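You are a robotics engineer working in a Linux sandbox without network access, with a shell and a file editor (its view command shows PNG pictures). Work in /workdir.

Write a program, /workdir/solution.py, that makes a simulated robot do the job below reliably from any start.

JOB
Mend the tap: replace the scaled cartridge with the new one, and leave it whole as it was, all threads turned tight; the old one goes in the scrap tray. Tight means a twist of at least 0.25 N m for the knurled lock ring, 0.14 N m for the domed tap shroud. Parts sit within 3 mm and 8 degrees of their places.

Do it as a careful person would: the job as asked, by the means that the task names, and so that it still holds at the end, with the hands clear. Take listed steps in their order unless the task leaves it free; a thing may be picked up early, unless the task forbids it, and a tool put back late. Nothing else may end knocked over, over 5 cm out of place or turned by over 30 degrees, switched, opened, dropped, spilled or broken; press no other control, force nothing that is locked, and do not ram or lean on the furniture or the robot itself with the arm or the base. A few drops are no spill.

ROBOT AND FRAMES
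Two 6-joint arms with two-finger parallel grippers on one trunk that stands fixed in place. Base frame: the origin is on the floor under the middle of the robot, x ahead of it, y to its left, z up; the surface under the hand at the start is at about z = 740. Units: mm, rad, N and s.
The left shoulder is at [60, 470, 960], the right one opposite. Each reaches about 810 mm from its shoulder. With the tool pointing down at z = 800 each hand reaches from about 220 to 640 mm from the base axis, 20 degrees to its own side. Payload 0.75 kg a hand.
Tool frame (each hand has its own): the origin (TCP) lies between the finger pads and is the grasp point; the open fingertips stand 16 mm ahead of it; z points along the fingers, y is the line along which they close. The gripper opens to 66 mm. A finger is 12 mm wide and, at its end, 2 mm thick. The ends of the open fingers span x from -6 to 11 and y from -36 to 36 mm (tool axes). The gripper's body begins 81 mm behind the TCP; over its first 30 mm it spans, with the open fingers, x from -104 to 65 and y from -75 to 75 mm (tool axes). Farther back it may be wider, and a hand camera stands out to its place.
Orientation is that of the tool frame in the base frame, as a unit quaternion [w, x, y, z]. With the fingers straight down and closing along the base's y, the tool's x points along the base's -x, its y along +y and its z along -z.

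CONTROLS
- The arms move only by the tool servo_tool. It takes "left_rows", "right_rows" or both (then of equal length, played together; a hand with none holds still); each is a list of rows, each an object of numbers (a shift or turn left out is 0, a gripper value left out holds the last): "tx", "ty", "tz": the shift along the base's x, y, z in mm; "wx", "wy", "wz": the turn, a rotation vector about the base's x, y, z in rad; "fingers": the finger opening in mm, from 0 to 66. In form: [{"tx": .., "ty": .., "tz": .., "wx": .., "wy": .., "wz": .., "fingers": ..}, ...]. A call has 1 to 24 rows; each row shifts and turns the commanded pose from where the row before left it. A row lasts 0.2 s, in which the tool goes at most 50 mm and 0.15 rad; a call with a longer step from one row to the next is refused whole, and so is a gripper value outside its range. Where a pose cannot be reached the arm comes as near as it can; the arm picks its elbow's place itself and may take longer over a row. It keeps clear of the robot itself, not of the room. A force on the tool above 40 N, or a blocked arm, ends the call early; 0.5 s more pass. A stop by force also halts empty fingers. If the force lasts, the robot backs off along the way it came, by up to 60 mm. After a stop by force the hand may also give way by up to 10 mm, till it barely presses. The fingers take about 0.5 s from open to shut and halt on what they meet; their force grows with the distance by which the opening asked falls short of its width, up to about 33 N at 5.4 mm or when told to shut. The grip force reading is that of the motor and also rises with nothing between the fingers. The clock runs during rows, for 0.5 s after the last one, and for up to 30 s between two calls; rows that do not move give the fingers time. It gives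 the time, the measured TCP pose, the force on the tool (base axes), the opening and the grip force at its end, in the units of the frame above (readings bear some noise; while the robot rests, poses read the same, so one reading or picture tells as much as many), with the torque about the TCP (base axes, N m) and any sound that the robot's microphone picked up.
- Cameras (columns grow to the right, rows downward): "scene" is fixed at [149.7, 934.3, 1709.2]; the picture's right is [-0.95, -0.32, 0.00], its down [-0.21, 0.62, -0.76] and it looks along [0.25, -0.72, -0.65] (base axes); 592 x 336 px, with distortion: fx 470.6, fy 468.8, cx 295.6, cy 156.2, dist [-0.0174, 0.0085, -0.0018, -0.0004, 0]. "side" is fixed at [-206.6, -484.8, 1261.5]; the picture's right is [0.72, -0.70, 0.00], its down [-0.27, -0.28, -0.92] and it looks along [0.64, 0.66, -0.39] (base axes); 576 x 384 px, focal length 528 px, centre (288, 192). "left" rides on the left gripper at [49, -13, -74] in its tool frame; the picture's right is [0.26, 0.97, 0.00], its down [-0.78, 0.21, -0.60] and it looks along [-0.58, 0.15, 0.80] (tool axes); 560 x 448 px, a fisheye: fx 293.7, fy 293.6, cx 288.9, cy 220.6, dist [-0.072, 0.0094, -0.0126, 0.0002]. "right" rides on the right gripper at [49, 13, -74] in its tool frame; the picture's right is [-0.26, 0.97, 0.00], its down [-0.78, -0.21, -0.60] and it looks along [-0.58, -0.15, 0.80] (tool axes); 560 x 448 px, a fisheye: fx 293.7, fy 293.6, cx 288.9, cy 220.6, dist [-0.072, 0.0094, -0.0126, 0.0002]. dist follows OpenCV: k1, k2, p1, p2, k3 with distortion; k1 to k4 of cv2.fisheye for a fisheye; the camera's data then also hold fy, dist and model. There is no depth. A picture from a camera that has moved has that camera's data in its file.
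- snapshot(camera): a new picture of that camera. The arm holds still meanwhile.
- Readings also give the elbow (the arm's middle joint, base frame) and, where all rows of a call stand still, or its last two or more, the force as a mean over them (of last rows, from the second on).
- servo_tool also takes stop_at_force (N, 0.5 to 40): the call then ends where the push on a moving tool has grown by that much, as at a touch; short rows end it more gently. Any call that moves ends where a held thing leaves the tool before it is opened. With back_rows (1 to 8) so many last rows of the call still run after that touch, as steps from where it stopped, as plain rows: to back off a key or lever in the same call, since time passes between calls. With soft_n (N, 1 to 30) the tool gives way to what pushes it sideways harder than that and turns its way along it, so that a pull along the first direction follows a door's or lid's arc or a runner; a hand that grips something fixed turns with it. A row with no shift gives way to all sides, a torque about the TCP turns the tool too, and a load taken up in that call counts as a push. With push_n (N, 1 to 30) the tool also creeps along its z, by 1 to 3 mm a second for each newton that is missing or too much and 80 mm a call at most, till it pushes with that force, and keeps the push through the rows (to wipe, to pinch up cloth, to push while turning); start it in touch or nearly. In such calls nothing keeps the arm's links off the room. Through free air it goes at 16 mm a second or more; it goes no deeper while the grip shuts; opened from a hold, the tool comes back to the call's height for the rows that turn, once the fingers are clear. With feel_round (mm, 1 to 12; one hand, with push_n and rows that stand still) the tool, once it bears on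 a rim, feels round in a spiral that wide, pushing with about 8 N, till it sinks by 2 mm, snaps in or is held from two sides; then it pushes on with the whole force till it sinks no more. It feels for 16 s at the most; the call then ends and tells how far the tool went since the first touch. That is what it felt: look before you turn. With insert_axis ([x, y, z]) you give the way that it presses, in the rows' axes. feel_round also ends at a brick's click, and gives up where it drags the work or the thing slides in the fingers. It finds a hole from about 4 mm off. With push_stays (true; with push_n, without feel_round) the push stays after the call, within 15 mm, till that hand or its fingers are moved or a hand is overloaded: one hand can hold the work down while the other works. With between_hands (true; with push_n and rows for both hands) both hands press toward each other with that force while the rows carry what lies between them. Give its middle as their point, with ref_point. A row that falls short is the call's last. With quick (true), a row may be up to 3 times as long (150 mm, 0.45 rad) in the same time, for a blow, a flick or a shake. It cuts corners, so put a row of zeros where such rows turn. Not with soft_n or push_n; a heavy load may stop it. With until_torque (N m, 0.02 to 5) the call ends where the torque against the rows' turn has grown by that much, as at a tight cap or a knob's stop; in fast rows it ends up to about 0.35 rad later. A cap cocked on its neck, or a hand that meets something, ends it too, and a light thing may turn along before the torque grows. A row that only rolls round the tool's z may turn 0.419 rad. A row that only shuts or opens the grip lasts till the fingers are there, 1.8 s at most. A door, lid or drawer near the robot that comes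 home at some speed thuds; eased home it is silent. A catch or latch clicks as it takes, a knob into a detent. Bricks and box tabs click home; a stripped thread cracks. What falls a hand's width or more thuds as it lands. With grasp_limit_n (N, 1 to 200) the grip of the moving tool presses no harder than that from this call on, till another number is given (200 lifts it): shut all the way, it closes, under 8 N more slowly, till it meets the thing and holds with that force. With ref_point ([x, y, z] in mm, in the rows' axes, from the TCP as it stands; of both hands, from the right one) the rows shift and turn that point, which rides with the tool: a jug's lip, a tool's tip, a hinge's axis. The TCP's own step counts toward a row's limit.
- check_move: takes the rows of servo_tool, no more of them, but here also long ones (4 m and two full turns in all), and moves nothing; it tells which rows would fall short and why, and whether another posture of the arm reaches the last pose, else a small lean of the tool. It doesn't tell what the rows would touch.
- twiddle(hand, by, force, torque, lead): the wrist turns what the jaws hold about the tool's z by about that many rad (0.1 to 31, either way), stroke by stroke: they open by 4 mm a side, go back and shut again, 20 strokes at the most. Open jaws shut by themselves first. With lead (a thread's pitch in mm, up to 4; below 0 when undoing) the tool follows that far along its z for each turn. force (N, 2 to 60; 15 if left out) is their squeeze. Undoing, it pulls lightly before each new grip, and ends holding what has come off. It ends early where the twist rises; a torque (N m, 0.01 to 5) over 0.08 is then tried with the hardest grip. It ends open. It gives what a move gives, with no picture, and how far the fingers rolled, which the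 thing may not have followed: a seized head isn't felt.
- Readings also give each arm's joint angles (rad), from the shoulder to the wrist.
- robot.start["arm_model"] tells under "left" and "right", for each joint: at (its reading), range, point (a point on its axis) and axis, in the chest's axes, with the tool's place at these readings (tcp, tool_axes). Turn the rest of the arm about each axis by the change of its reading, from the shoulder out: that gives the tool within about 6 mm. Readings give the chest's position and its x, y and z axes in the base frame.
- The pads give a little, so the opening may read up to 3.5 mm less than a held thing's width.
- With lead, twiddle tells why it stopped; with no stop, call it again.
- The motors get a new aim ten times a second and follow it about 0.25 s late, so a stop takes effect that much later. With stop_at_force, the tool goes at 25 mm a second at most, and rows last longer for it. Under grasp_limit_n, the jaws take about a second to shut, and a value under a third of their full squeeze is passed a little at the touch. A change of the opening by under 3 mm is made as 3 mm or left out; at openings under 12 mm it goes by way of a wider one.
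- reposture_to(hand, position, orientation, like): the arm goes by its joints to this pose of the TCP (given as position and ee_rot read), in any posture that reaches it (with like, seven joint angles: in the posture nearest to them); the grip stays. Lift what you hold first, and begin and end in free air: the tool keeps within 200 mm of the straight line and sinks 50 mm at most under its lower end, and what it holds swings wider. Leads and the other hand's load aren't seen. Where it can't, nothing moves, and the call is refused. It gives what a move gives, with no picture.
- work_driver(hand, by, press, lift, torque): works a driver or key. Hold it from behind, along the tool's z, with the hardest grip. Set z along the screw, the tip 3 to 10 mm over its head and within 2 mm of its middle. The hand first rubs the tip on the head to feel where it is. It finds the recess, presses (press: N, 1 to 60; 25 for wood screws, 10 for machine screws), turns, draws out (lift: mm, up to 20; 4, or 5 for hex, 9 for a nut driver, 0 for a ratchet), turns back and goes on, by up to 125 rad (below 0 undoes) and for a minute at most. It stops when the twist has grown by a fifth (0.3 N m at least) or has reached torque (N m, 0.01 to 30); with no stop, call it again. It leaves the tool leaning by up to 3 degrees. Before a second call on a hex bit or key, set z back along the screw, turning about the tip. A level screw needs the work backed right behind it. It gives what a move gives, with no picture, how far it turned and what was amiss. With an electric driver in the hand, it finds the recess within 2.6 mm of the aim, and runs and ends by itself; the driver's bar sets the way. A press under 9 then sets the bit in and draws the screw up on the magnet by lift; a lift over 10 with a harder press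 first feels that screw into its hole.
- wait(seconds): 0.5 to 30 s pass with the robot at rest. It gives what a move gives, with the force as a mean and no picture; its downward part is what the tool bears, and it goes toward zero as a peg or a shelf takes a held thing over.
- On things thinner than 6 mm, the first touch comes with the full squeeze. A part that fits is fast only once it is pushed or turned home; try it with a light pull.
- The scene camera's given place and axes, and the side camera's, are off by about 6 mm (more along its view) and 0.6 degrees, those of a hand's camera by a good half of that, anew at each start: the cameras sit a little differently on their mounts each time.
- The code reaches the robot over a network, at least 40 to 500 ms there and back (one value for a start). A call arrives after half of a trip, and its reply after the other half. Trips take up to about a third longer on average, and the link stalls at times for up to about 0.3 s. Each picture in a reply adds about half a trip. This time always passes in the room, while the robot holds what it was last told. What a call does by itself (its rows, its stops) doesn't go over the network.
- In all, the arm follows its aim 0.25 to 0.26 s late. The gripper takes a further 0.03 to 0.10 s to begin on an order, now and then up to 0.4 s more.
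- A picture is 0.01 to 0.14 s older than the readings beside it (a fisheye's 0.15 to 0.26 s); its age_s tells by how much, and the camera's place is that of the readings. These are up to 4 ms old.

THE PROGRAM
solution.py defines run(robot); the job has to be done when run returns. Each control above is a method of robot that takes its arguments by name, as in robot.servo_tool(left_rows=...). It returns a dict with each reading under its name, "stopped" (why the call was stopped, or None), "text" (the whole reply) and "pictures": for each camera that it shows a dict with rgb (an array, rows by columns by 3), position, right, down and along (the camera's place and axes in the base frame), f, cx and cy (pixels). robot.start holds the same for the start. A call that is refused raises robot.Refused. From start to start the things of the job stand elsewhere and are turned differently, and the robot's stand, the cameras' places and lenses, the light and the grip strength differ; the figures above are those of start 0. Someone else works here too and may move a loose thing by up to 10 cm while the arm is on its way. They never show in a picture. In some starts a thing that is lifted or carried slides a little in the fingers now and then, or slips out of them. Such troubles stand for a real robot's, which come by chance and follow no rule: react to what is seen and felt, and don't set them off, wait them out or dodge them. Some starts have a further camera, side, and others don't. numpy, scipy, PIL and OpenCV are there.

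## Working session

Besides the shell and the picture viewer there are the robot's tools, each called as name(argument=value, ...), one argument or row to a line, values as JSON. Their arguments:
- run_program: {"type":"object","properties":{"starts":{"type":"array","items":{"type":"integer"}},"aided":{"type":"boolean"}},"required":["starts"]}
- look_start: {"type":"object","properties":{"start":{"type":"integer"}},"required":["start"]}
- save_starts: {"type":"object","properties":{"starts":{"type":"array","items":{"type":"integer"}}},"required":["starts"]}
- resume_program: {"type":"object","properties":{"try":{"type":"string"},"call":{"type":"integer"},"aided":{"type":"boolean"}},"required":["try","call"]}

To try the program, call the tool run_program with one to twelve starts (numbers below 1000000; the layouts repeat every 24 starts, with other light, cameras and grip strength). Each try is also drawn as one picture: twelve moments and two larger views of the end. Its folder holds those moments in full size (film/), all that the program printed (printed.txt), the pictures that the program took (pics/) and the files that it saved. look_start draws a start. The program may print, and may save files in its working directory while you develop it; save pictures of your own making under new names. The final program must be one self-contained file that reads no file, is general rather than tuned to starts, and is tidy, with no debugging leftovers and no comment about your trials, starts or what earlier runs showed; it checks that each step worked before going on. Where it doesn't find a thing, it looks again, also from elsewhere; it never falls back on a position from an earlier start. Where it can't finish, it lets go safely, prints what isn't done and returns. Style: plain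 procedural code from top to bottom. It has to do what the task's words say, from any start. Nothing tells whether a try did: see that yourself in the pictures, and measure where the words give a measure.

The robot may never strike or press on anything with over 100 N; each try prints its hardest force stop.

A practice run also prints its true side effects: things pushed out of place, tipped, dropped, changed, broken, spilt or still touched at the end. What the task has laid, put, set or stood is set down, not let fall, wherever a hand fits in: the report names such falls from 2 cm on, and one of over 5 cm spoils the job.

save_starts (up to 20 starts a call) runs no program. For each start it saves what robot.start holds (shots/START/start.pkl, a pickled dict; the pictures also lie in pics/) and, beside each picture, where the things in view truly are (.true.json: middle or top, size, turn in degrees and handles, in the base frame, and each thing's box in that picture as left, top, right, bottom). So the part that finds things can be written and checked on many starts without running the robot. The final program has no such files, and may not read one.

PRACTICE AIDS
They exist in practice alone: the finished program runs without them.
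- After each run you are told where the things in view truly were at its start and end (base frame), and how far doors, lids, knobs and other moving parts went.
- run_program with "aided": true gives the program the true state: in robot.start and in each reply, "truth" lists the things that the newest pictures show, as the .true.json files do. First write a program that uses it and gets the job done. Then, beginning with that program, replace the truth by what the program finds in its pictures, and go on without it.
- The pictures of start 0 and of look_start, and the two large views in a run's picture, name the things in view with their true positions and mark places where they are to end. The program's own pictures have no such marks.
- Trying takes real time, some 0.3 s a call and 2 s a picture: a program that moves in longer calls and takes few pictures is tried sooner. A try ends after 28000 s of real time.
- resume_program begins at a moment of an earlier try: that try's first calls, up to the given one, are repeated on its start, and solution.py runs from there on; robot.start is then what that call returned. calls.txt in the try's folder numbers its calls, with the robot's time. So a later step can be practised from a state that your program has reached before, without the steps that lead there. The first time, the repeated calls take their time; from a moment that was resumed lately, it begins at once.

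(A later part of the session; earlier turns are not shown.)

```bash
cd /workdir; mkdir -p tmp; cat > tmp/summ.py <<'E'
import pickle,json,glob,numpy as np
from PIL import Image,ImageDraw
for i in range(40):
    s=pickle.load(open(f'shots/{i}/start.pkl','rb'))
    th={}
    for f in glob.glob(f'shots/{i}/pics/*.true.json'):
        for t in json.load(open(f))['things']:
            if 'centre' in t: th[t['name']]=t
    print(i,list(s['pictures']),'L',s['left_position'],'R',s['right_position'],'chest',s['chest position'],'scene',s['pictures']['scene']['position'])
    for k,t in sorted(th.items()): print('    ',k,t['centre'],t['size'],t['yaw'],t['foot_top_z'])
for cam in ['scene','side','left','right']:
  for part in range(2):
    ims=[]
    for i in range(12*part,12*part+12):
        im=Image.open(f'shots/{i}/pics/000_{cam}.png').convert('RGB'); ImageDraw.Draw(im).text((5,5),str(i),fill=(255,255,0)); ims.append(im)
    w,h=ims[0].size
    M=Image.new('RGB',(w*3,h*4))
    for k,im in enumerate(ims): M.paste(im,((k%3)*w,(k//3)*h))
    M.save(f'tmp/m_{cam}{part}.png')
E
python3 tmp/summ.py
```

```text
0 ['scene', 'right', 'left', 'side'] L [336.0, 248.9, 1066.9] R [284.8, -41.3, 1069.0] chest [0.2, 0.2, 960.0] scene [ 149.7  934.3 1709.2]
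     domed tap shroud [470.0, 135.0, 864.0] [52.0, 52.0, 47.0] -90.0 [840.0, 887.0]
     new cartridge [296.0, 102.0, 779.0] [35.0, 38.0, 78.0] 90.0 [740.0, 818.0]
     scrap tray [475.0, -140.0, 751.0] [130.0, 110.0, 22.0] -90.0 [740.0, 762.0]
     tap lever [434.0, 135.0, 902.0] [40.0, 112.0, 25.0] -90.0 [889.0, 914.0]
1 ['scene', 'right', 'left', 'side'] L [315.0, 161.0, 1034.9] R [339.2, -95.7, 1033.4] chest [0.1, 0.1, 959.9] scene [ 179.8  615.9 1489. ]
     domed tap shroud [470.0, 135.0, 864.0] [52.0, 52.0, 47.0] -90.0 [840.0, 887.0]
     new cartridge [473.0, 24.0, 779.0] [35.0, 38.0, 78.0] -79.0 [740.0, 818.0]
     scrap tray [467.0, -95.0, 751.0] [130.0, 110.0, 22.0] -177.0 [740.0, 762.0]
     tap lever [434.0, 135.0, 902.0] [40.0, 112.0, 25.0] -90.0 [889.0, 914.0]
2 ['scene', 'right', 'left', 'side'] L [312.5, 167.2, 1098.5] R [346.5, -66.1, 1033.2] chest [0.0, -0.1, 960.0] scene [ 235.3  616.6 1468.1]
     domed tap shroud [470.0, 135.0, 864.0] [52.0, 52.0, 47.0] -90.0 [840.0, 887.0]
     new cartridge [477.0, -20.0, 779.0] [35.0, 38.0, 78.0] 154.0 [740.0, 818.0]
     scrap tray [475.0, -140.0, 751.0] [130.0, 110.0, 22.0] -90.0 [740.0, 762.0]
     tap leaflet [710.0, 14.0, 873.0] [420.0, 193.0, 265.0] -104.0 [740.0, 1005.0]
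     tap lever [434.0, 135.0, 902.0] [40.0, 112.0, 25.0] -90.0 [889.0, 914.0]
3 ['scene', 'right', 'left', 'side'] L [286.4, 208.6, 1125.2] R [345.2, -69.3, 1033.1] chest [0.0, 0.2, 960.0] scene [ 896.   595.5 1471.4]
     domed tap shroud [470.0, 135.0, 864.0] [52.0, 52.0, 47.0] -90.0 [840.0, 887.0]
     new cartridge [438.0, 13.0, 779.0] [35.0, 38.0, 78.0] -158.0 [740.0, 818.0]
     scrap tray [475.0, -140.0, 751.0] [130.0, 110.0, 22.0] -90.0 [740.0, 762.0]
     tap lever [434.0, 135.0, 902.0] [40.0, 112.0, 25.0] -90.0 [889.0, 914.0]
4 ['scene', 'right', 'left', 'side'] L [285.2, 210.3, 1122.0] R [342.7, -80.3, 1033.3] chest [0.1, 0.2, 960.1] scene [-111.5 -361.8 1348. ]
     domed tap shroud [470.0, 135.0, 864.0] [52.0, 52.0, 47.0] -90.0 [840.0, 887.0]
     new cartridge [490.0, 20.0, 779.0] [35.0, 38.0, 78.0] -128.0 [740.0, 818.0]
     scrap tray [475.0, -140.0, 751.0] [130.0, 110.0, 22.0] -90.0 [740.0, 762.0]
     tap lever [434.0, 135.0, 902.0] [40.0, 112.0, 25.0] -90.0 [889.0, 914.0]
5 ['scene', 'right', 'left', 'side'] L [364.7, 285.0, 1106.2] R [279.5, -74.3, 1078.7] chest [-0.1, -0.2, 960.0] scene [-401.   537.9 1619.4]
     domed tap shroud [470.0, 135.0, 864.0] [52.0, 52.0, 47.0] -90.0 [840.0, 887.0]
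     new cartridge [398.0, 183.0, 779.0] [35.0, 38.0, 78.0] 13.0 [740.0, 818.0]
     scrap tray [475.0, -140.0, 751.0] [130.0, 110.0, 22.0] -90.0 [740.0, 762.0]
     tap lever [434.0, 135.0, 902.0] [40.0, 112.0, 25.0] -90.0 [889.0, 914.0]
6 ['scene', 'right', 'left', 'side'] L [280.7, 216.8, 1142.2] R [285.7, -36.2, 1058.3] chest [0.1, -0.0, 960.2] scene [ 268.9  696.1 1442.7]
     domed tap shroud [470.0, 135.0, 864.0] [52.0, 52.0, 47.0] -90.0 [840.0, 887.0]
     new cartridge [362.0, 103.0, 779.0] [35.0, 38.0, 78.0] 105.0 [740.0, 818.0]
     scrap tray [475.0, -140.0, 751.0] [130.0, 110.0, 22.0] -90.0 [740.0, 762.0]
     tap lever [434.0, 135.0, 902.0] [40.0, 112.0, 25.0] -90.0 [889.0, 914.0]
7 ['scene', 'right', 'left', 'side'] L [291.0, 203.0, 1129.3] R [333.1, -115.8, 1034.0] chest [-0.1, 0.1, 960.1] scene [ 720.2 -499.5 1563.6]
     domed tap shroud [470.0, 135.0, 864.0] [52.0, 52.0, 47.0] -90.0 [840.0, 887.0]
     new cartridge [374.0, -59.0, 779.0] [35.0, 38.0, 78.0] 123.0 [740.0, 818.0]
     scrap tray [504.0, -6.0, 751.0] [130.0, 110.0, 22.0] 11.0 [740.0, 762.0]
     tap lever [434.0, 135.0, 902.0] [40.0, 112.0, 25.0] -90.0 [889.0, 914.0]
8 ['scene', 'right', 'left', 'side'] L [336.8, 249.1, 1085.4] R [285.5, -38.0, 1075.3] chest [-0.1, -0.1, 960.2] scene [ 665.4  488.2 1567.1]
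     domed tap shroud [470.0, 135.0, 864.0] [52.0, 52.0, 47.0] -90.0 [840.0, 887.0]
     new cartridge [367.0, 128.0, 779.0] [35.0, 38.0, 78.0] -164.0 [740.0, 818.0]
     scrap tray [426.0, -50.0, 751.0] [130.0, 110.0, 22.0] -122.0 [740.0, 762.0]
     tap lever [434.0, 135.0, 902.0] [40.0, 112.0, 25.0] -90.0 [889.0, 914.0]
9 ['scene', 'right', 'left', 'side'] L [315.4, 160.9, 1059.1] R [333.8, -113.5, 1033.9] chest [0.0, -0.1, 960.1] scene [ 285.3  653.1 1470.7]
     domed tap shroud [470.0, 135.0, 864.0] [52.0, 52.0, 47.0] -90.0 [840.0, 887.0]
     new cartridge [396.0, -23.0, 779.0] [35.0, 38.0, 78.0] 143.0 [740.0, 818.0]
     scrap tray [475.0, -140.0, 751.0] [130.0, 110.0, 22.0] -90.0 [740.0, 762.0]
     tap lever [434.0, 135.0, 902.0] [40.0, 112.0, 25.0] -90.0 [889.0, 914.0]
10 ['scene', 'right', 'left', 'side'] L [400.3, 271.5, 1058.9] R [280.7, -67.5, 1074.9] chest [-0.0, -0.0, 960.1] scene [ 192.2 -442.3 1514.7]
     domed tap shroud [470.0, 135.0, 864.0] [52.0, 52.0, 47.0] -90.0 [840.0, 887.0]
     new cartridge [472.0, -16.0, 779.0] [35.0, 38.0, 78.0] 69.0 [740.0, 818.0]
     scrap tray [475.0, -140.0, 751.0] [130.0, 110.0, 22.0] -90.0 [740.0, 762.0]
     tap leaflet [753.0, 118.0, 873.0] [420.0, 193.0, 265.0] -79.0 [740.0, 1005.0]
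     tap lever [434.0, 135.0, 902.0] [40.0, 112.0, 25.0] -90.0 [889.0, 914.0]
11 ['scene', 'right', 'left', 'side'] L [424.7, 275.1, 1034.1] R [347.8, -52.1, 1032.7] chest [0.0, 0.0, 960.0] scene [1250.  -498.5 1633.1]
     domed tap shroud [470.0, 135.0, 864.0] [52.0, 52.0, 47.0] -90.0 [840.0, 887.0]
     new cartridge [325.0, 108.0, 779.0] [35.0, 38.0, 78.0] -164.0 [740.0, 818.0]
     scrap tray [475.0, -140.0, 751.0] [130.0, 110.0, 22.0] -90.0 [740.0, 762.0]
     tap lever [434.0, 135.0, 902.0] [40.0, 112.0, 25.0] -90.0 [889.0, 914.0]
12 ['scene', 'right', 'left', 'side'] L [307.4, 176.6, 1057.1] R [279.0, -73.3, 1058.1] chest [-0.2, -0.0, 960.0] scene [ 279.5  759.7 1392.1]
     domed tap shroud [470.0, 135.0, 864.0] [52.0, 52.0, 47.0] -90.0 [840.0, 887.0]
     new cartridge [328.0, 108.0, 779.0] [35.0, 38.0, 78.0] -165.0 [740.0, 818.0]
     scrap tray [475.0, -140.0, 751.0] [130.0, 110.0, 22.0] -90.0 [740.0, 762.0]
     tap lever [434.0, 135.0, 902.0] [40.0, 112.0, 25.0] -90.0 [889.0, 914.0]
13 ['scene', 'right', 'left', 'side'] L [295.8, 194.7, 1115.6] R [282.3, -61.8, 1065.3] chest [0.1, -0.1, 959.8] scene [ 751.5  651.  1372. ]
     domed tap shroud [470.0, 135.0, 864.0] [52.0, 52.0, 47.0] -90.0 [840.0, 887.0]
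     new cartridge [528.0, 14.0, 779.0] [35.0, 38.0, 78.0] 98.0 [740.0, 818.0]
     scrap tray [475.0, -140.0, 751.0] [130.0, 110.0, 22.0] -90.0 [740.0, 762.0]
     tap lever [434.0, 135.0, 902.0] [40.0, 112.0, 25.0] -90.0 [889.0, 914.0]
14 ['scene', 'right', 'left', 'side'] L [289.9, 750.7, 1045.6] R [329.6, -126.7, 1034.5] chest [0.1, 0.0, 960.1] scene [ 292.5  869.2 1727.7]
     domed tap shroud [520.0, 135.0, 864.0] [52.0, 52.0, 47.0] -90.0 [840.0, 887.0]
     new cartridge [448.0, 38.0, 779.0] [35.0, 38.0, 78.0] -10.0 [740.0, 818.0]
     scrap tray [525.0, -140.0, 751.0] [130.0, 110.0, 22.0] -90.0 [740.0, 762.0]
     tap lever [484.0, 135.0, 902.0] [40.0, 112.0, 25.0] -90.0 [889.0, 914.0]
15 ['scene', 'right', 'left', 'side'] L [336.3, 249.0, 1062.1] R [274.8, -88.4, 1058.4] chest [-0.1, 0.1, 960.2] scene [ 540.   688.8 1412.4]
     domed tap shroud [470.0, 135.0, 864.0] [52.0, 52.0, 47.0] -90.0 [840.0, 887.0]
     new cartridge [512.0, 13.0, 779.0] [35.0, 38.0, 78.0] 159.0 [740.0, 818.0]
     scrap tray [475.0, -140.0, 751.0] [130.0, 110.0, 22.0] -90.0 [740.0, 762.0]
     tap lever [434.0, 135.0, 902.0] [40.0, 112.0, 25.0] -90.0 [889.0, 914.0]
16 ['scene', 'right', 'left', 'side'] L [356.1, 219.8, 1056.0] R [284.7, -46.0, 1075.9] chest [-0.1, -0.0, 960.0] scene [ 269.3  709.3 1464.8]
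     domed tap shroud [470.0, 135.0, 864.0] [52.0, 52.0, 47.0] -90.0 [840.0, 887.0]
     new cartridge [412.0, 273.0, 779.0] [35.0, 38.0, 78.0] -67.0 [740.0, 818.0]
     scrap tray [475.0, -140.0, 751.0] [130.0, 110.0, 22.0] -90.0 [740.0, 762.0]
     tap lever [434.0, 135.0, 902.0] [40.0, 112.0, 25.0] -90.0 [889.0, 914.0]
17 ['scene', 'right', 'left', 'side'] L [272.2, 227.4, 1137.4] R [285.8, -29.8, 1033.0] chest [-0.1, 0.1, 960.0] scene [  61.   596.8 1471.8]
     domed tap shroud [520.0, 135.0, 864.0] [52.0, 52.0, 47.0] -90.0 [840.0, 887.0]
     new cartridge [421.0, 263.0, 779.0] [35.0, 38.0, 78.0] -107.0 [740.0, 818.0]
     scrap tray [525.0, -140.0, 751.0] [130.0, 110.0, 22.0] -90.0 [740.0, 762.0]
     tap lever [484.0, 135.0, 902.0] [40.0, 112.0, 25.0] -90.0 [889.0, 914.0]
18 ['scene', 'right', 'left', 'side'] L [380.3, 228.0, 1034.7] R [341.9, -84.9, 1032.8] chest [0.2, -0.2, 960.1] scene [ 972.6 -138.1 1640.2]
     domed tap shroud [470.0, 135.0, 864.0] [52.0, 52.0, 47.0] -90.0 [840.0, 887.0]
     new cartridge [309.0, 93.0, 779.0] [35.0, 38.0, 78.0] 177.0 [740.0, 818.0]
     scrap tray [508.0, -77.0, 751.0] [130.0, 110.0, 22.0] 150.0 [740.0, 762.0]
     tap lever [434.0, 135.0, 902.0] [40.0, 112.0, 25.0] -90.0 [889.0, 914.0]
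19 ['scene', 'right', 'left', 'side'] L [303.1, 183.1, 1067.0] R [329.0, -127.8, 1034.3] chest [0.0, 0.1, 960.1] scene [ -29.3  795.1 1695.2]
     domed tap shroud [470.0, 135.0, 864.0] [52.0, 52.0, 47.0] -90.0 [840.0, 887.0]
     new cartridge [593.0, -58.0, 779.0] [35.0, 38.0, 78.0] 33.0 [740.0, 818.0]
     scrap tray [475.0, -140.0, 751.0] [130.0, 110.0, 22.0] -90.0 [740.0, 762.0]
     tap lever [434.0, 135.0, 902.0] [40.0, 112.0, 25.0] -90.0 [889.0, 914.0]
20 ['scene', 'right', 'left', 'side'] L [352.5, 270.3, 1035.5] R [277.0, -81.5, 1082.2] chest [-0.0, 0.0, 960.1] scene [ 888.8  412.  1457.4]
     domed tap shroud [470.0, 135.0, 864.0] [52.0, 52.0, 47.0] -90.0 [840.0, 887.0]
     new cartridge [317.0, 177.0, 779.0] [35.0, 38.0, 78.0] 2.0 [740.0, 818.0]
     scrap tray [475.0, -140.0, 751.0] [130.0, 110.0, 22.0] -90.0 [740.0, 762.0]
     tap leaflet [675.0, 57.0, 873.0] [420.0, 193.0, 265.0] -90.0 [740.0, 1005.0]
     tap lever [434.0, 135.0, 902.0] [40.0, 112.0, 25.0] -90.0 [889.0, 914.0]
21 ['scene', 'right', 'left', 'side'] L [347.1, 233.4, 1089.4] R [331.8, -119.1, 1033.5] chest [0.0, 0.1, 959.9] scene [-169.3 -368.  1831. ]
     domed tap shroud [470.0, 135.0, 864.0] [52.0, 52.0, 47.0] -90.0 [840.0, 887.0]
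     new cartridge [449.0, 12.0, 779.0] [35.0, 38.0, 78.0] 132.0 [740.0, 818.0]
     scrap tray [475.0, -140.0, 751.0] [130.0, 110.0, 22.0] -90.0 [740.0, 762.0]
     tap leaflet [723.0, -81.0, 873.0] [420.0, 193.0, 265.0] -105.0 [740.0, 1005.0]
     tap lever [434.0, 135.0, 902.0] [40.0, 112.0, 25.0] -90.0 [889.0, 914.0]
22 ['scene', 'right', 'left', 'side'] L [321.7, 268.5, 1112.7] R [285.9, -28.6, 1032.9] chest [-0.0, -0.0, 959.9] scene [ 287.9  677.9 1478.6]
     domed tap shroud [520.0, 135.0, 864.0] [52.0, 52.0, 47.0] -90.0 [840.0, 887.0]
     new cartridge [366.0, 121.0, 779.0] [35.0, 38.0, 78.0] 140.0 [740.0, 818.0]
     scrap tray [529.0, -31.0, 751.0] [130.0, 110.0, 22.0] -70.0 [740.0, 762.0]
     tap lever [484.0, 135.0, 902.0] [40.0, 112.0, 25.0] -90.0 [889.0, 914.0]
23 ['scene', 'right', 'left', 'side'] L [335.0, 250.5, 1069.7] R [283.0, -55.8, 1087.4] chest [0.0, -0.1, 960.0] scene [ 238.7 -492.2 1615.9]
     domed tap shroud [470.0, 85.0, 864.0] [52.0, 52.0, 47.0] -90.0 [840.0, 887.0]
     new cartridge [453.0, 169.0, 779.0] [35.0, 38.0, 78.0] 123.0 [740.0, 818.0]
     scrap tray [526.0, -96.0, 751.0] [130.0, 110.0, 22.0] -7.0 [740.0, 762.0]
     tap lever [434.0, 85.0, 902.0] [40.0, 112.0, 25.0] -90.0 [889.0, 914.0]
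24 ['scene', 'right', 'left', 'side'] L [369.2, 265.2, 1035.4] R [276.8, -81.6, 1072.4] chest [-0.1, 0.0, 960.0] scene [ 347.3  600.2 1576.5]
     domed tap shroud [470.0, 135.0, 864.0] [52.0, 52.0, 47.0] -90.0 [840.0, 887.0]
     new cartridge [296.0, 102.0, 779.0] [35.0, 38.0, 78.0] 90.0 [740.0, 818.0]
     scrap tray [475.0, -140.0, 751.0] [130.0, 110.0, 22.0] -90.0 [740.0, 762.0]
     tap leaflet [697.0, 39.0, 873.0] [420.0, 193.0, 265.0] -106.0 [740.0, 1005.0]
     tap lever [434.0, 135.0, 902.0] [40.0, 112.0, 25.0] -90.0 [889.0, 914.0]
25 ['scene', 'right', 'left', 'side'] L [343.1, 239.4, 1089.7] R [334.9, -110.0, 1033.7] chest [0.1, 0.1, 960.0] scene [ -31.2  929.7 1563.9]
     domed tap shroud [470.0, 135.0, 864.0] [52.0, 52.0, 47.0] -90.0 [840.0, 887.0]
     new cartridge [473.0, 24.0, 779.0] [35.0, 38.0, 78.0] -79.0 [740.0, 818.0]
     scrap tray [467.0, -95.0, 751.0] [130.0, 110.0, 22.0] -177.0 [740.0, 762.0]
     tap lever [434.0, 135.0, 902.0] [40.0, 112.0, 25.0] -90.0 [889.0, 914.0]
26 ['scene', 'right', 'left', 'side'] L [303.1, 183.5, 1079.7] R [269.2, -106.7, 1086.2] chest [0.0, -0.0, 960.0] scene [ 228.8  579.2 1505. ]
     domed tap shroud [470.0, 135.0, 864.0] [52.0, 52.0, 47.0] -90.0 [840.0, 887.0]
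     new cartridge [477.0, -20.0, 779.0] [35.0, 38.0, 78.0] 154.0 [740.0, 818.0]
     scrap tray [475.0, -140.0, 751.0] [130.0, 110.0, 22.0] -90.0 [740.0, 762.0]
     tap lever [434.0, 135.0, 902.0] [40.0, 112.0, 25.0] -90.0 [889.0, 914.0]
27 ['scene', 'right', 'left', 'side'] L [365.1, 203.1, 1034.1] R [337.4, -102.8, 1033.4] chest [0.2, 0.0, 960.0] scene [ 927.5 -407.6 1533.8]
     domed tap shroud [470.0, 135.0, 864.0] [52.0, 52.0, 47.0] -90.0 [840.0, 887.0]
     new cartridge [438.0, 13.0, 779.0] [35.0, 38.0, 78.0] -158.0 [740.0, 818.0]
     scrap tray [475.0, -140.0, 751.0] [130.0, 110.0, 22.0] -90.0 [740.0, 762.0]
     tap lever [434.0, 135.0, 902.0] [40.0, 112.0, 25.0] -90.0 [889.0, 914.0]
28 ['scene', 'right', 'left', 'side'] L [307.9, 173.9, 1075.6] R [278.8, -75.2, 1090.0] chest [0.0, 0.0, 960.0] scene [ 215.5  597.5 1496.5]
     domed tap shroud [470.0, 135.0, 864.0] [52.0, 52.0, 47.0] -90.0 [840.0, 887.0]
     new cartridge [490.0, 20.0, 779.0] [35.0, 38.0, 78.0] -128.0 [740.0, 818.0]
     scrap tray [475.0, -140.0, 751.0] [130.0, 110.0, 22.0] -90.0 [740.0, 762.0]
     tap lever [434.0, 135.0, 902.0] [40.0, 112.0, 25.0] -90.0 [889.0, 914.0]
29 ['scene', 'right', 'left', 'side'] L [322.2, 267.8, 1095.8] R [349.2, -43.3, 1032.2] chest [0.1, -0.0, 959.9] scene [ 460.3 -505.4 1612. ]
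     domed tap shroud [470.0, 135.0, 864.0] [52.0, 52.0, 47.0] -90.0 [840.0, 887.0]
     new cartridge [398.0, 183.0, 779.0] [35.0, 38.0, 78.0] 13.0 [740.0, 818.0]
     scrap tray [475.0, -140.0, 751.0] [130.0, 110.0, 22.0] -90.0 [740.0, 762.0]
     tap lever [434.0, 135.0, 902.0] [40.0, 112.0, 25.0] -90.0 [889.0, 914.0]
30 ['scene', 'right', 'left', 'side'] L [337.6, 247.8, 1105.0] R [278.0, -80.6, 1097.8] chest [-0.2, 0.1, 960.0] scene [  70.9  899.2 2237. ]
     domed tap shroud [470.0, 135.0, 864.0] [52.0, 52.0, 47.0] -90.0 [840.0, 887.0]
     new cartridge [362.0, 103.0, 779.0] [35.0, 38.0, 78.0] 105.0 [740.0, 818.0]
     scrap tray [475.0, -140.0, 751.0] [130.0, 110.0, 22.0] -90.0 [740.0, 762.0]
     tap lever [434.0, 135.0, 902.0] [40.0, 112.0, 25.0] -90.0 [889.0, 914.0]
31 ['scene', 'right', 'left', 'side'] L [281.8, 215.4, 1122.2] R [347.3, -56.4, 1033.3] chest [-0.0, 0.0, 960.0] scene [ -31.5  909.1 1687.4]
     domed tap shroud [470.0, 135.0, 864.0] [52.0, 52.0, 47.0] -90.0 [840.0, 887.0]
     new cartridge [374.0, -59.0, 779.0] [35.0, 38.0, 78.0] 123.0 [740.0, 818.0]
     scrap tray [504.0, -6.0, 751.0] [130.0, 110.0, 22.0] 10.0 [740.0, 762.0]
     tap lever [434.0, 135.0, 902.0] [40.0, 112.0, 25.0] -90.0 [889.0, 914.0]
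32 ['scene', 'right', 'left', 'side'] L [398.7, 264.8, 1055.6] R [279.9, -68.3, 1082.1] chest [-0.1, -0.0, 959.9] scene [-443.3 1616.8 2020. ]
     domed tap shroud [470.0, 135.0, 864.0] [52.0, 52.0, 47.0] -90.0 [840.0, 887.0]
     new cartridge [367.0, 128.0, 779.0] [35.0, 38.0, 78.0] -164.0 [740.0, 818.0]
     scrap tray [426.0, -50.0, 751.0] [130.0, 110.0, 22.0] -122.0 [740.0, 762.0]
     tap lever [434.0, 135.0, 902.0] [40.0, 112.0, 25.0] -90.0 [889.0, 914.0]
33 ['scene', 'right', 'left', 'side'] L [348.5, 231.2, 1035.2] R [342.8, -79.7, 1032.8] chest [-0.0, -0.0, 959.9] scene [ 507.2  681.3 1462.4]
     domed tap shroud [470.0, 135.0, 864.0] [52.0, 52.0, 47.0] -90.0 [840.0, 887.0]
     new cartridge [396.0, -23.0, 779.0] [35.0, 38.0, 78.0] 143.0 [740.0, 818.0]
     scrap tray [475.0, -140.0, 751.0] [130.0, 110.0, 22.0] -90.0 [740.0, 762.0]
     tap lever [434.0, 135.0, 902.0] [40.0, 112.0, 25.0] -90.0 [889.0, 914.0]
34 ['scene', 'right', 'left', 'side'] L [366.2, 201.7, 1034.4] R [345.4, -69.8, 1032.4] chest [0.1, -0.0, 960.2] scene [1022.8 -256.6 1405.6]
     domed tap shroud [470.0, 135.0, 864.0] [52.0, 52.0, 47.0] -90.0 [840.0, 887.0]
     new cartridge [472.0, -16.0, 779.0] [35.0, 38.0, 78.0] 69.0 [740.0, 818.0]
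     scrap tray [475.0, -140.0, 751.0] [130.0, 110.0, 22.0] -90.0 [740.0, 762.0]
     tap leaflet [753.0, 118.0, 873.0] [420.0, 193.0, 265.0] -79.0 [740.0, 1005.0]
     tap lever [434.0, 135.0, 902.0] [40.0, 112.0, 25.0] -90.0 [889.0, 914.0]
35 ['scene', 'right', 'left', 'side'] L [368.0, 294.5, 1080.3] R [340.0, -91.6, 1032.9] chest [0.1, -0.0, 960.1] scene [ 834.9 -508.  1451.1]
     domed tap shroud [470.0, 135.0, 864.0] [52.0, 52.0, 47.0] -90.0 [840.0, 887.0]
     new cartridge [325.0, 108.0, 779.0] [35.0, 38.0, 78.0] -164.0 [740.0, 818.0]
     scrap tray [475.0, -140.0, 751.0] [130.0, 110.0, 22.0] -90.0 [740.0, 762.0]
     tap lever [434.0, 135.0, 902.0] [40.0, 112.0, 25.0] -90.0 [889.0, 914.0]
36 ['scene', 'right', 'left', 'side'] L [293.9, 198.7, 1119.4] R [348.9, -43.8, 1032.6] chest [-0.1, -0.1, 960.0] scene [ 223.   686.7 1481. ]
     domed tap shroud [470.0, 135.0, 864.0] [52.0, 52.0, 47.0] -90.0 [840.0, 887.0]
     new cartridge [328.0, 108.0, 779.0] [35.0, 38.0, 78.0] -165.0 [740.0, 818.0]
     scrap tray [475.0, -140.0, 751.0] [130.0, 110.0, 22.0] -90.0 [740.0, 762.0]
     tap leaflet [749.0, -65.0, 873.0] [420.0, 193.0, 265.0] -99.0 [740.0, 1005.0]
     tap lever [434.0, 135.0, 902.0] [40.0, 112.0, 25.0] -90.0 [889.0, 914.0]
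37 ['scene', 'right', 'left', 'side'] L [313.7, 164.5, 1099.7] R [329.9, -126.5, 1034.2] chest [-0.0, -0.1, 960.0] scene [ 291.9 -376.2 1601.1]
     domed tap shroud [470.0, 135.0, 864.0] [52.0, 52.0, 47.0] -90.0 [840.0, 887.0]
     new cartridge [528.0, 14.0, 779.0] [35.0, 38.0, 78.0] 98.0 [740.0, 818.0]
     scrap tray [475.0, -140.0, 751.0] [130.0, 110.0, 22.0] -90.0 [740.0, 762.0]
     tap lever [434.0, 135.0, 902.0] [40.0, 112.0, 25.0] -90.0 [889.0, 914.0]
38 ['scene', 'right', 'left', 'side'] L [291.0, 751.7, 1099.3] R [339.2, -96.0, 1033.8] chest [0.0, -0.1, 960.1] scene [-254.6 -248.8 1960.5]
     domed tap shroud [520.0, 135.0, 864.0] [52.0, 52.0, 47.0] -90.0 [840.0, 887.0]
     new cartridge [448.0, 37.0, 779.0] [35.0, 38.0, 78.0] -10.0 [740.0, 818.0]
     scrap tray [525.0, -140.0, 751.0] [130.0, 110.0, 22.0] -90.0 [740.0, 762.0]
     tap lever [484.0, 135.0, 902.0] [40.0, 112.0, 25.0] -90.0 [889.0, 914.0]
39 ['scene', 'right', 'left', 'side'] L [338.3, 246.1, 1035.4] R [336.4, -104.1, 1033.4] chest [-0.1, -0.1, 960.0] scene [ 729.8  503.9 1531.9]
     domed tap shroud [470.0, 135.0, 864.0] [52.0, 52.0, 47.0] -90.0 [840.0, 887.0]
     new cartridge [512.0, 13.0, 779.0] [35.0, 38.0, 78.0] 159.0 [740.0, 818.0]
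     scrap tray [475.0, -140.0, 751.0] [130.0, 110.0, 22.0] -90.0 [740.0, 762.0]
     tap leaflet [701.0, -60.0, 873.0] [420.0, 193.0, 265.0] -98.0 [740.0, 1005.0]
     tap lever [434.0, 135.0, 902.0] [40.0, 112.0, 25.0] -90.0 [889.0, 914.0]
```

View /workdir/tmp/m_scene0.png

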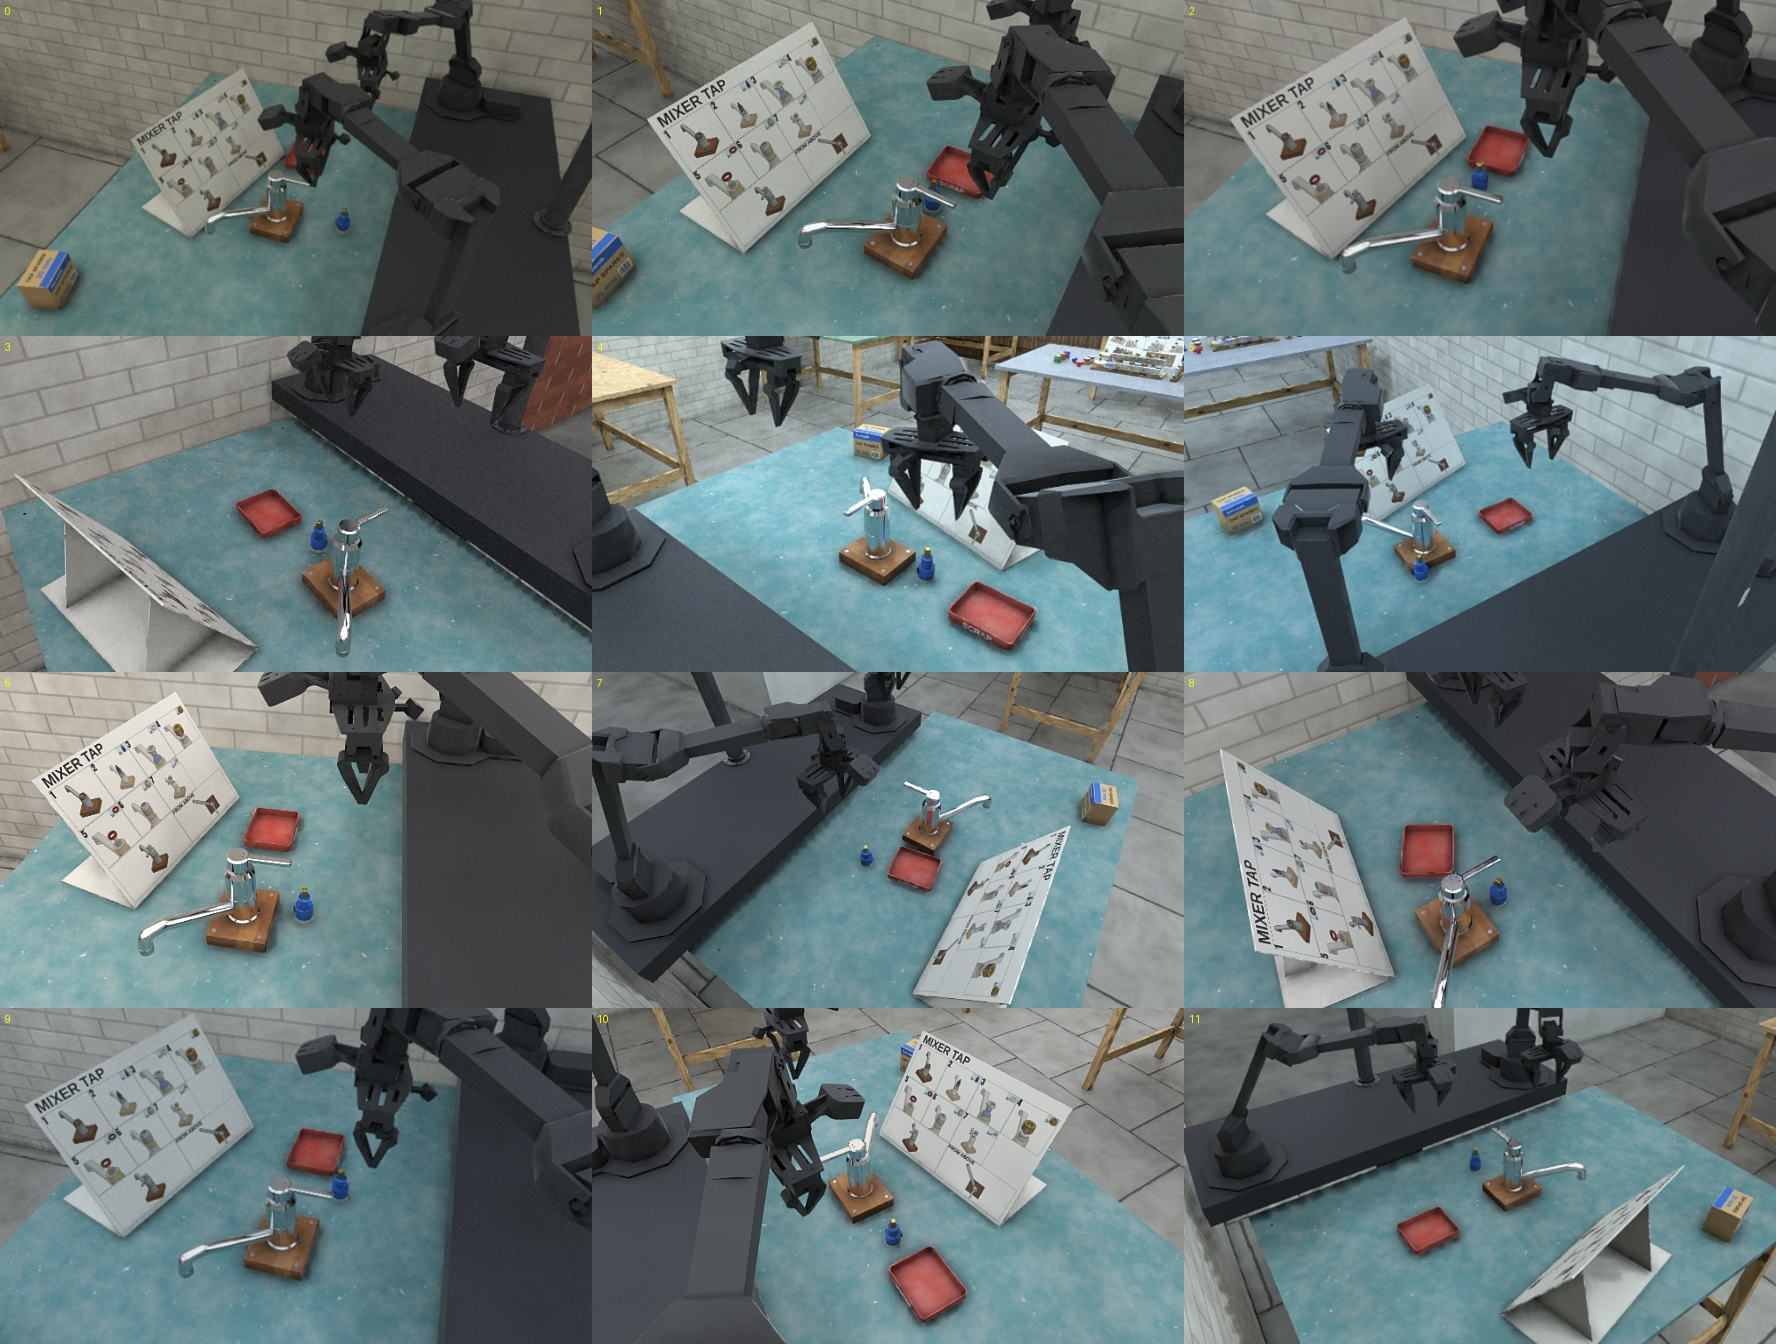

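View /workdir/tmp/m_scene1.png

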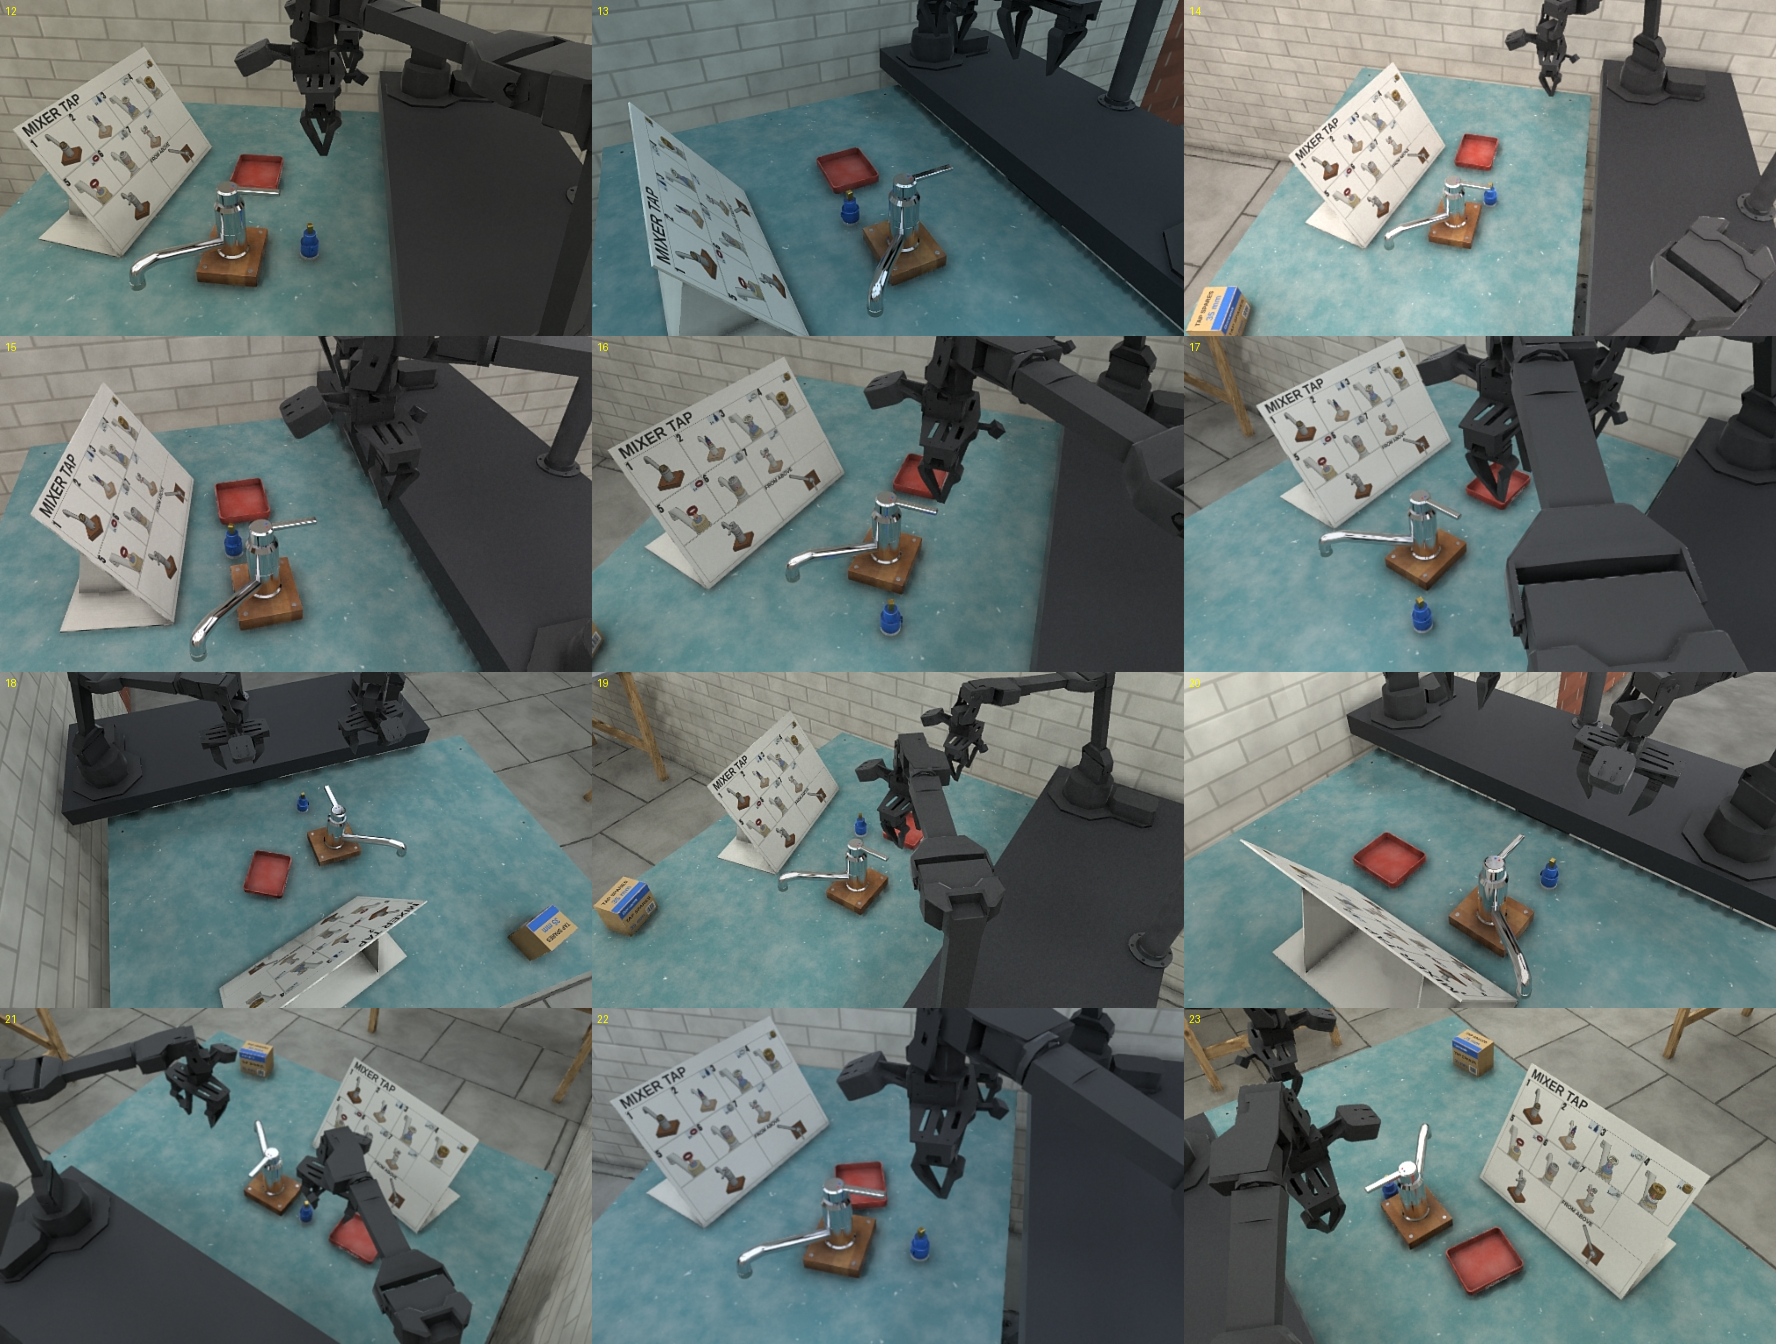

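View /workdir/tmp/m_side0.png

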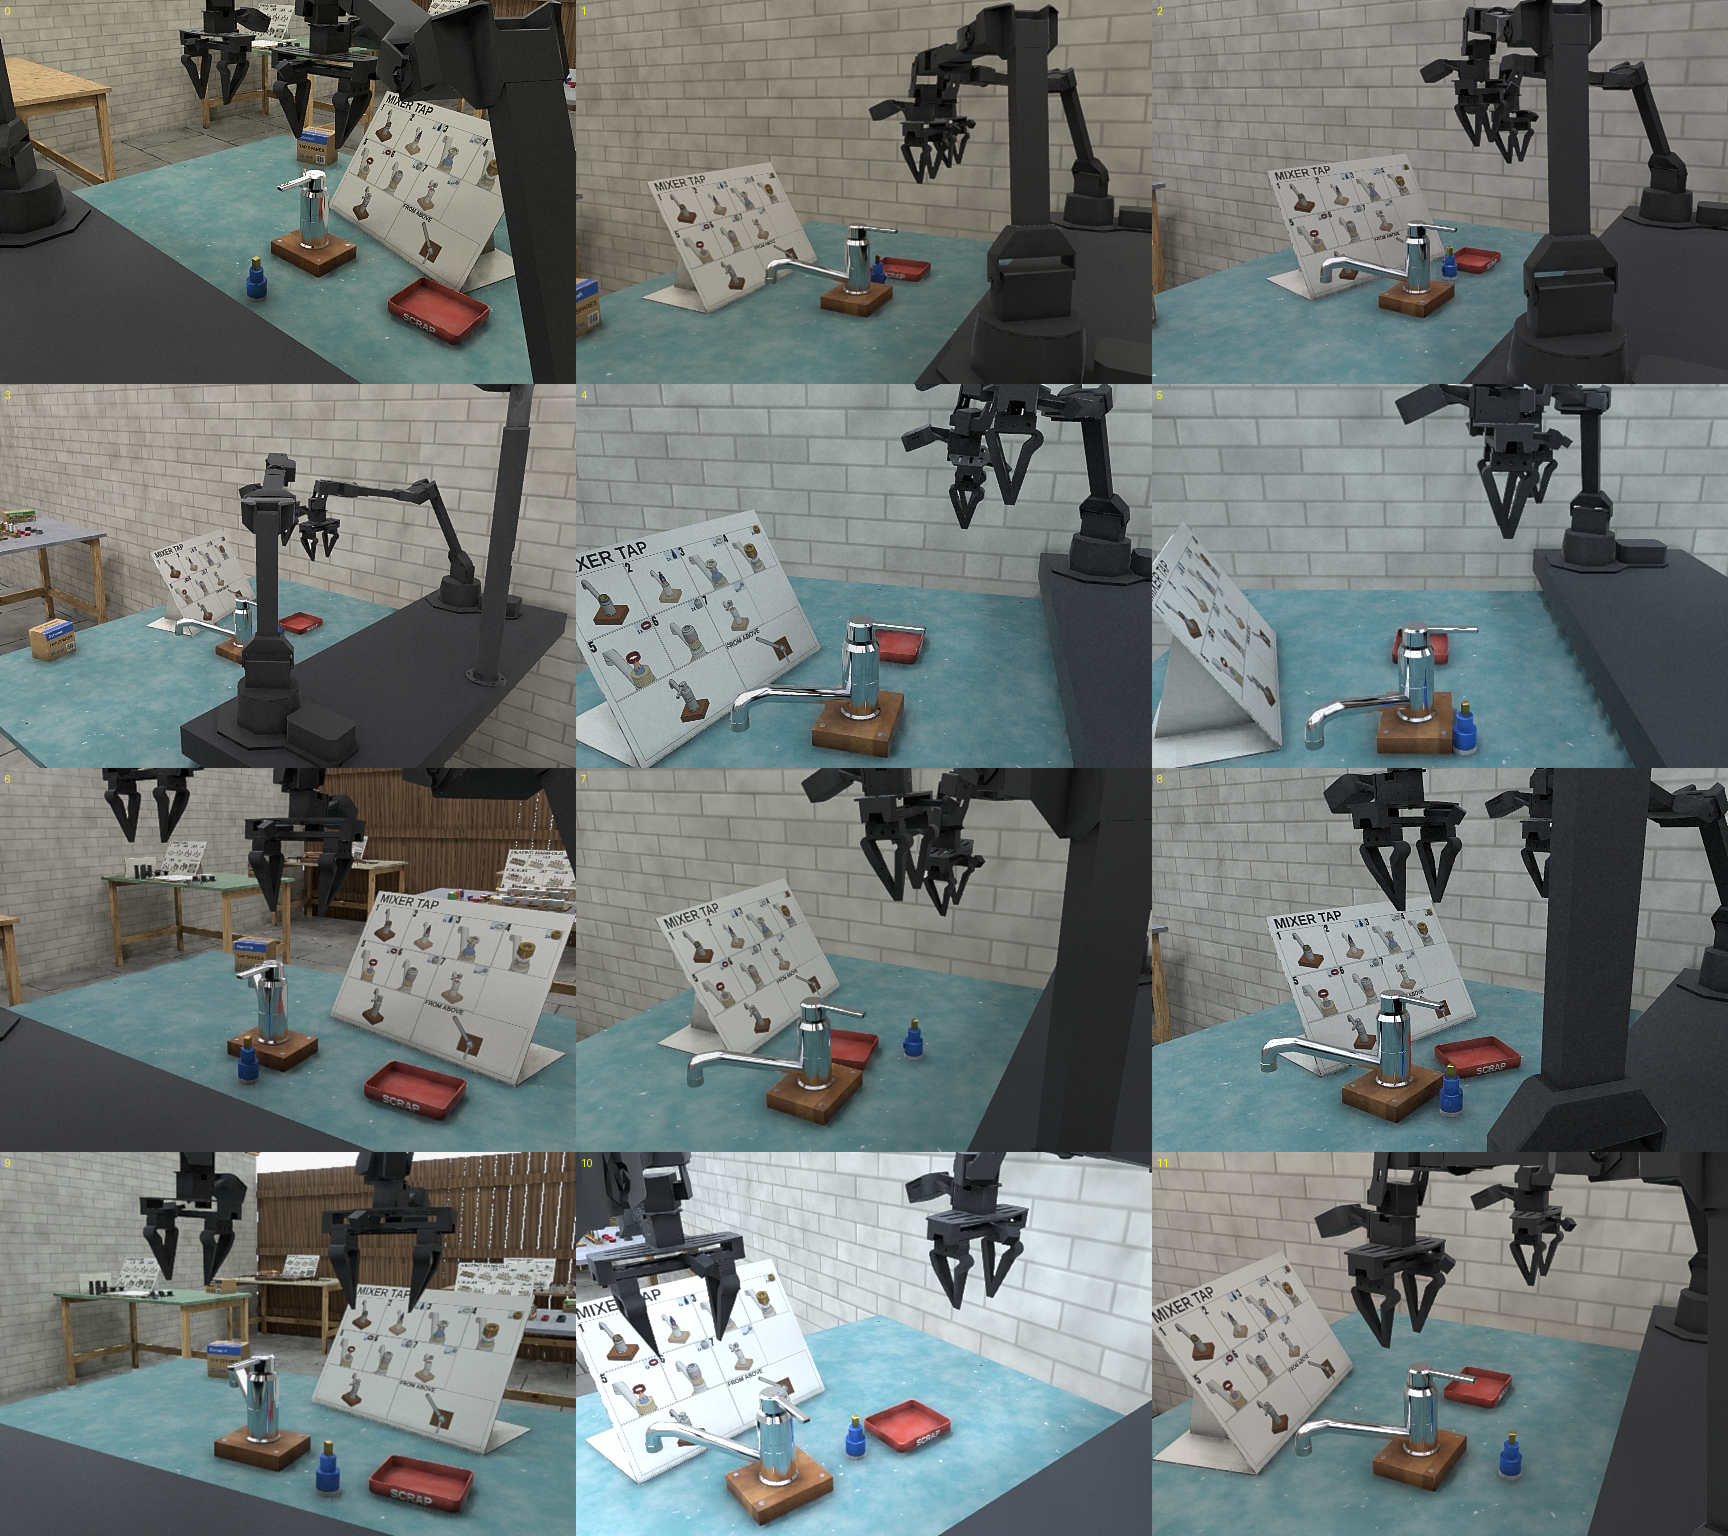

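```bash
cd /workdir; cat > tmp/lib0.py <<'E'
import numpy as np, cv2, time
from scipy.spatial.transform import Rotation as Rot
DOWN = np.array([[-1.,0,0],[0,1,0],[0,0,-1]])
def qmat(q): return Rot.from_quat([q[1],q[2],q[3],q[0]]).as_matrix()
def rz(a): return Rot.from_rotvec([0,0,a]).as_matrix()
def ry(a): return Rot.from_rotvec([0,a,0]).as_matrix()
def rx(a): return Rot.from_rotvec([a,0,0]).as_matrix()
S={}
def upd(r): S['r']=r; return r
def pose(h): return np.array(S['r'][h+'_position'],float), qmat(S['r'][h+'_ee_rot'])
def rows_for(d,w,step=40,turn=0.14,fingers=None):
    n=int(max(1,np.ceil(np.linalg.norm(d)/step),np.ceil(np.linalg.norm(w)/turn)))
    r=dict(zip(('tx','ty','tz','wx','wy','wz'),[float(v)/n for v in (*d,*w)]))
    if fingers is not None: r['fingers']=float(fingers)
    return [dict(r) for _ in range(n)]
def servo(robot,h,rows,**k):
    for i in range(0,len(rows),24):
        r=upd(robot.servo_tool(**{h+'_rows':rows[i:i+24]},**k))
        if r['stopped']: print('STOP',r['stopped']); break
    return r
def goto(robot,h,p,R=None,step=40,fingers=None,**k):
    p0,R0=pose(h)
    w=Rot.from_matrix(R@R0.T).as_rotvec() if R is not None else np.zeros(3)
    return servo(robot,h,rows_for(np.array(p)-p0,w,step,fingers=fingers),**k)
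def show(tag,h):
    r=S['r']; p,R=pose(h)
    print(tag,'t',r['time'],'p',p,'tilt',np.round(np.degrees(R[:2,2]),1),'yaw',round(np.degrees(np.arctan2(-R[1,0],-R[0,0])),1),'F',r[h+'_ft_force'],'M',r[h+'_moment'],'w',r[h+'_grip_width'],r[h+'_gripper_force'],'j',r[h+'_joint angles'],r['stopped'])
E
cat tmp/lib0.py > solution.py; cat >> solution.py <<'E'
def run(robot):
    upd(robot.start)
    h='right'
    for y in (-120,-20,80):
        R=rz(-0.2)@ry(-0.45)@DOWN
        r=goto(robot,h,[590,y,1000],R); show('a',h); print(r['text'], list(r['pictures']))
        robot.snapshot(camera=h)
    for y in (100,-10,-110):
        R=rz(-0.2)@ry(-0.45)@DOWN
        r=goto(robot,h,[575,y,950],R); show('a',h)
        robot.snapshot(camera=h)
E
```

```text
(no output)
```

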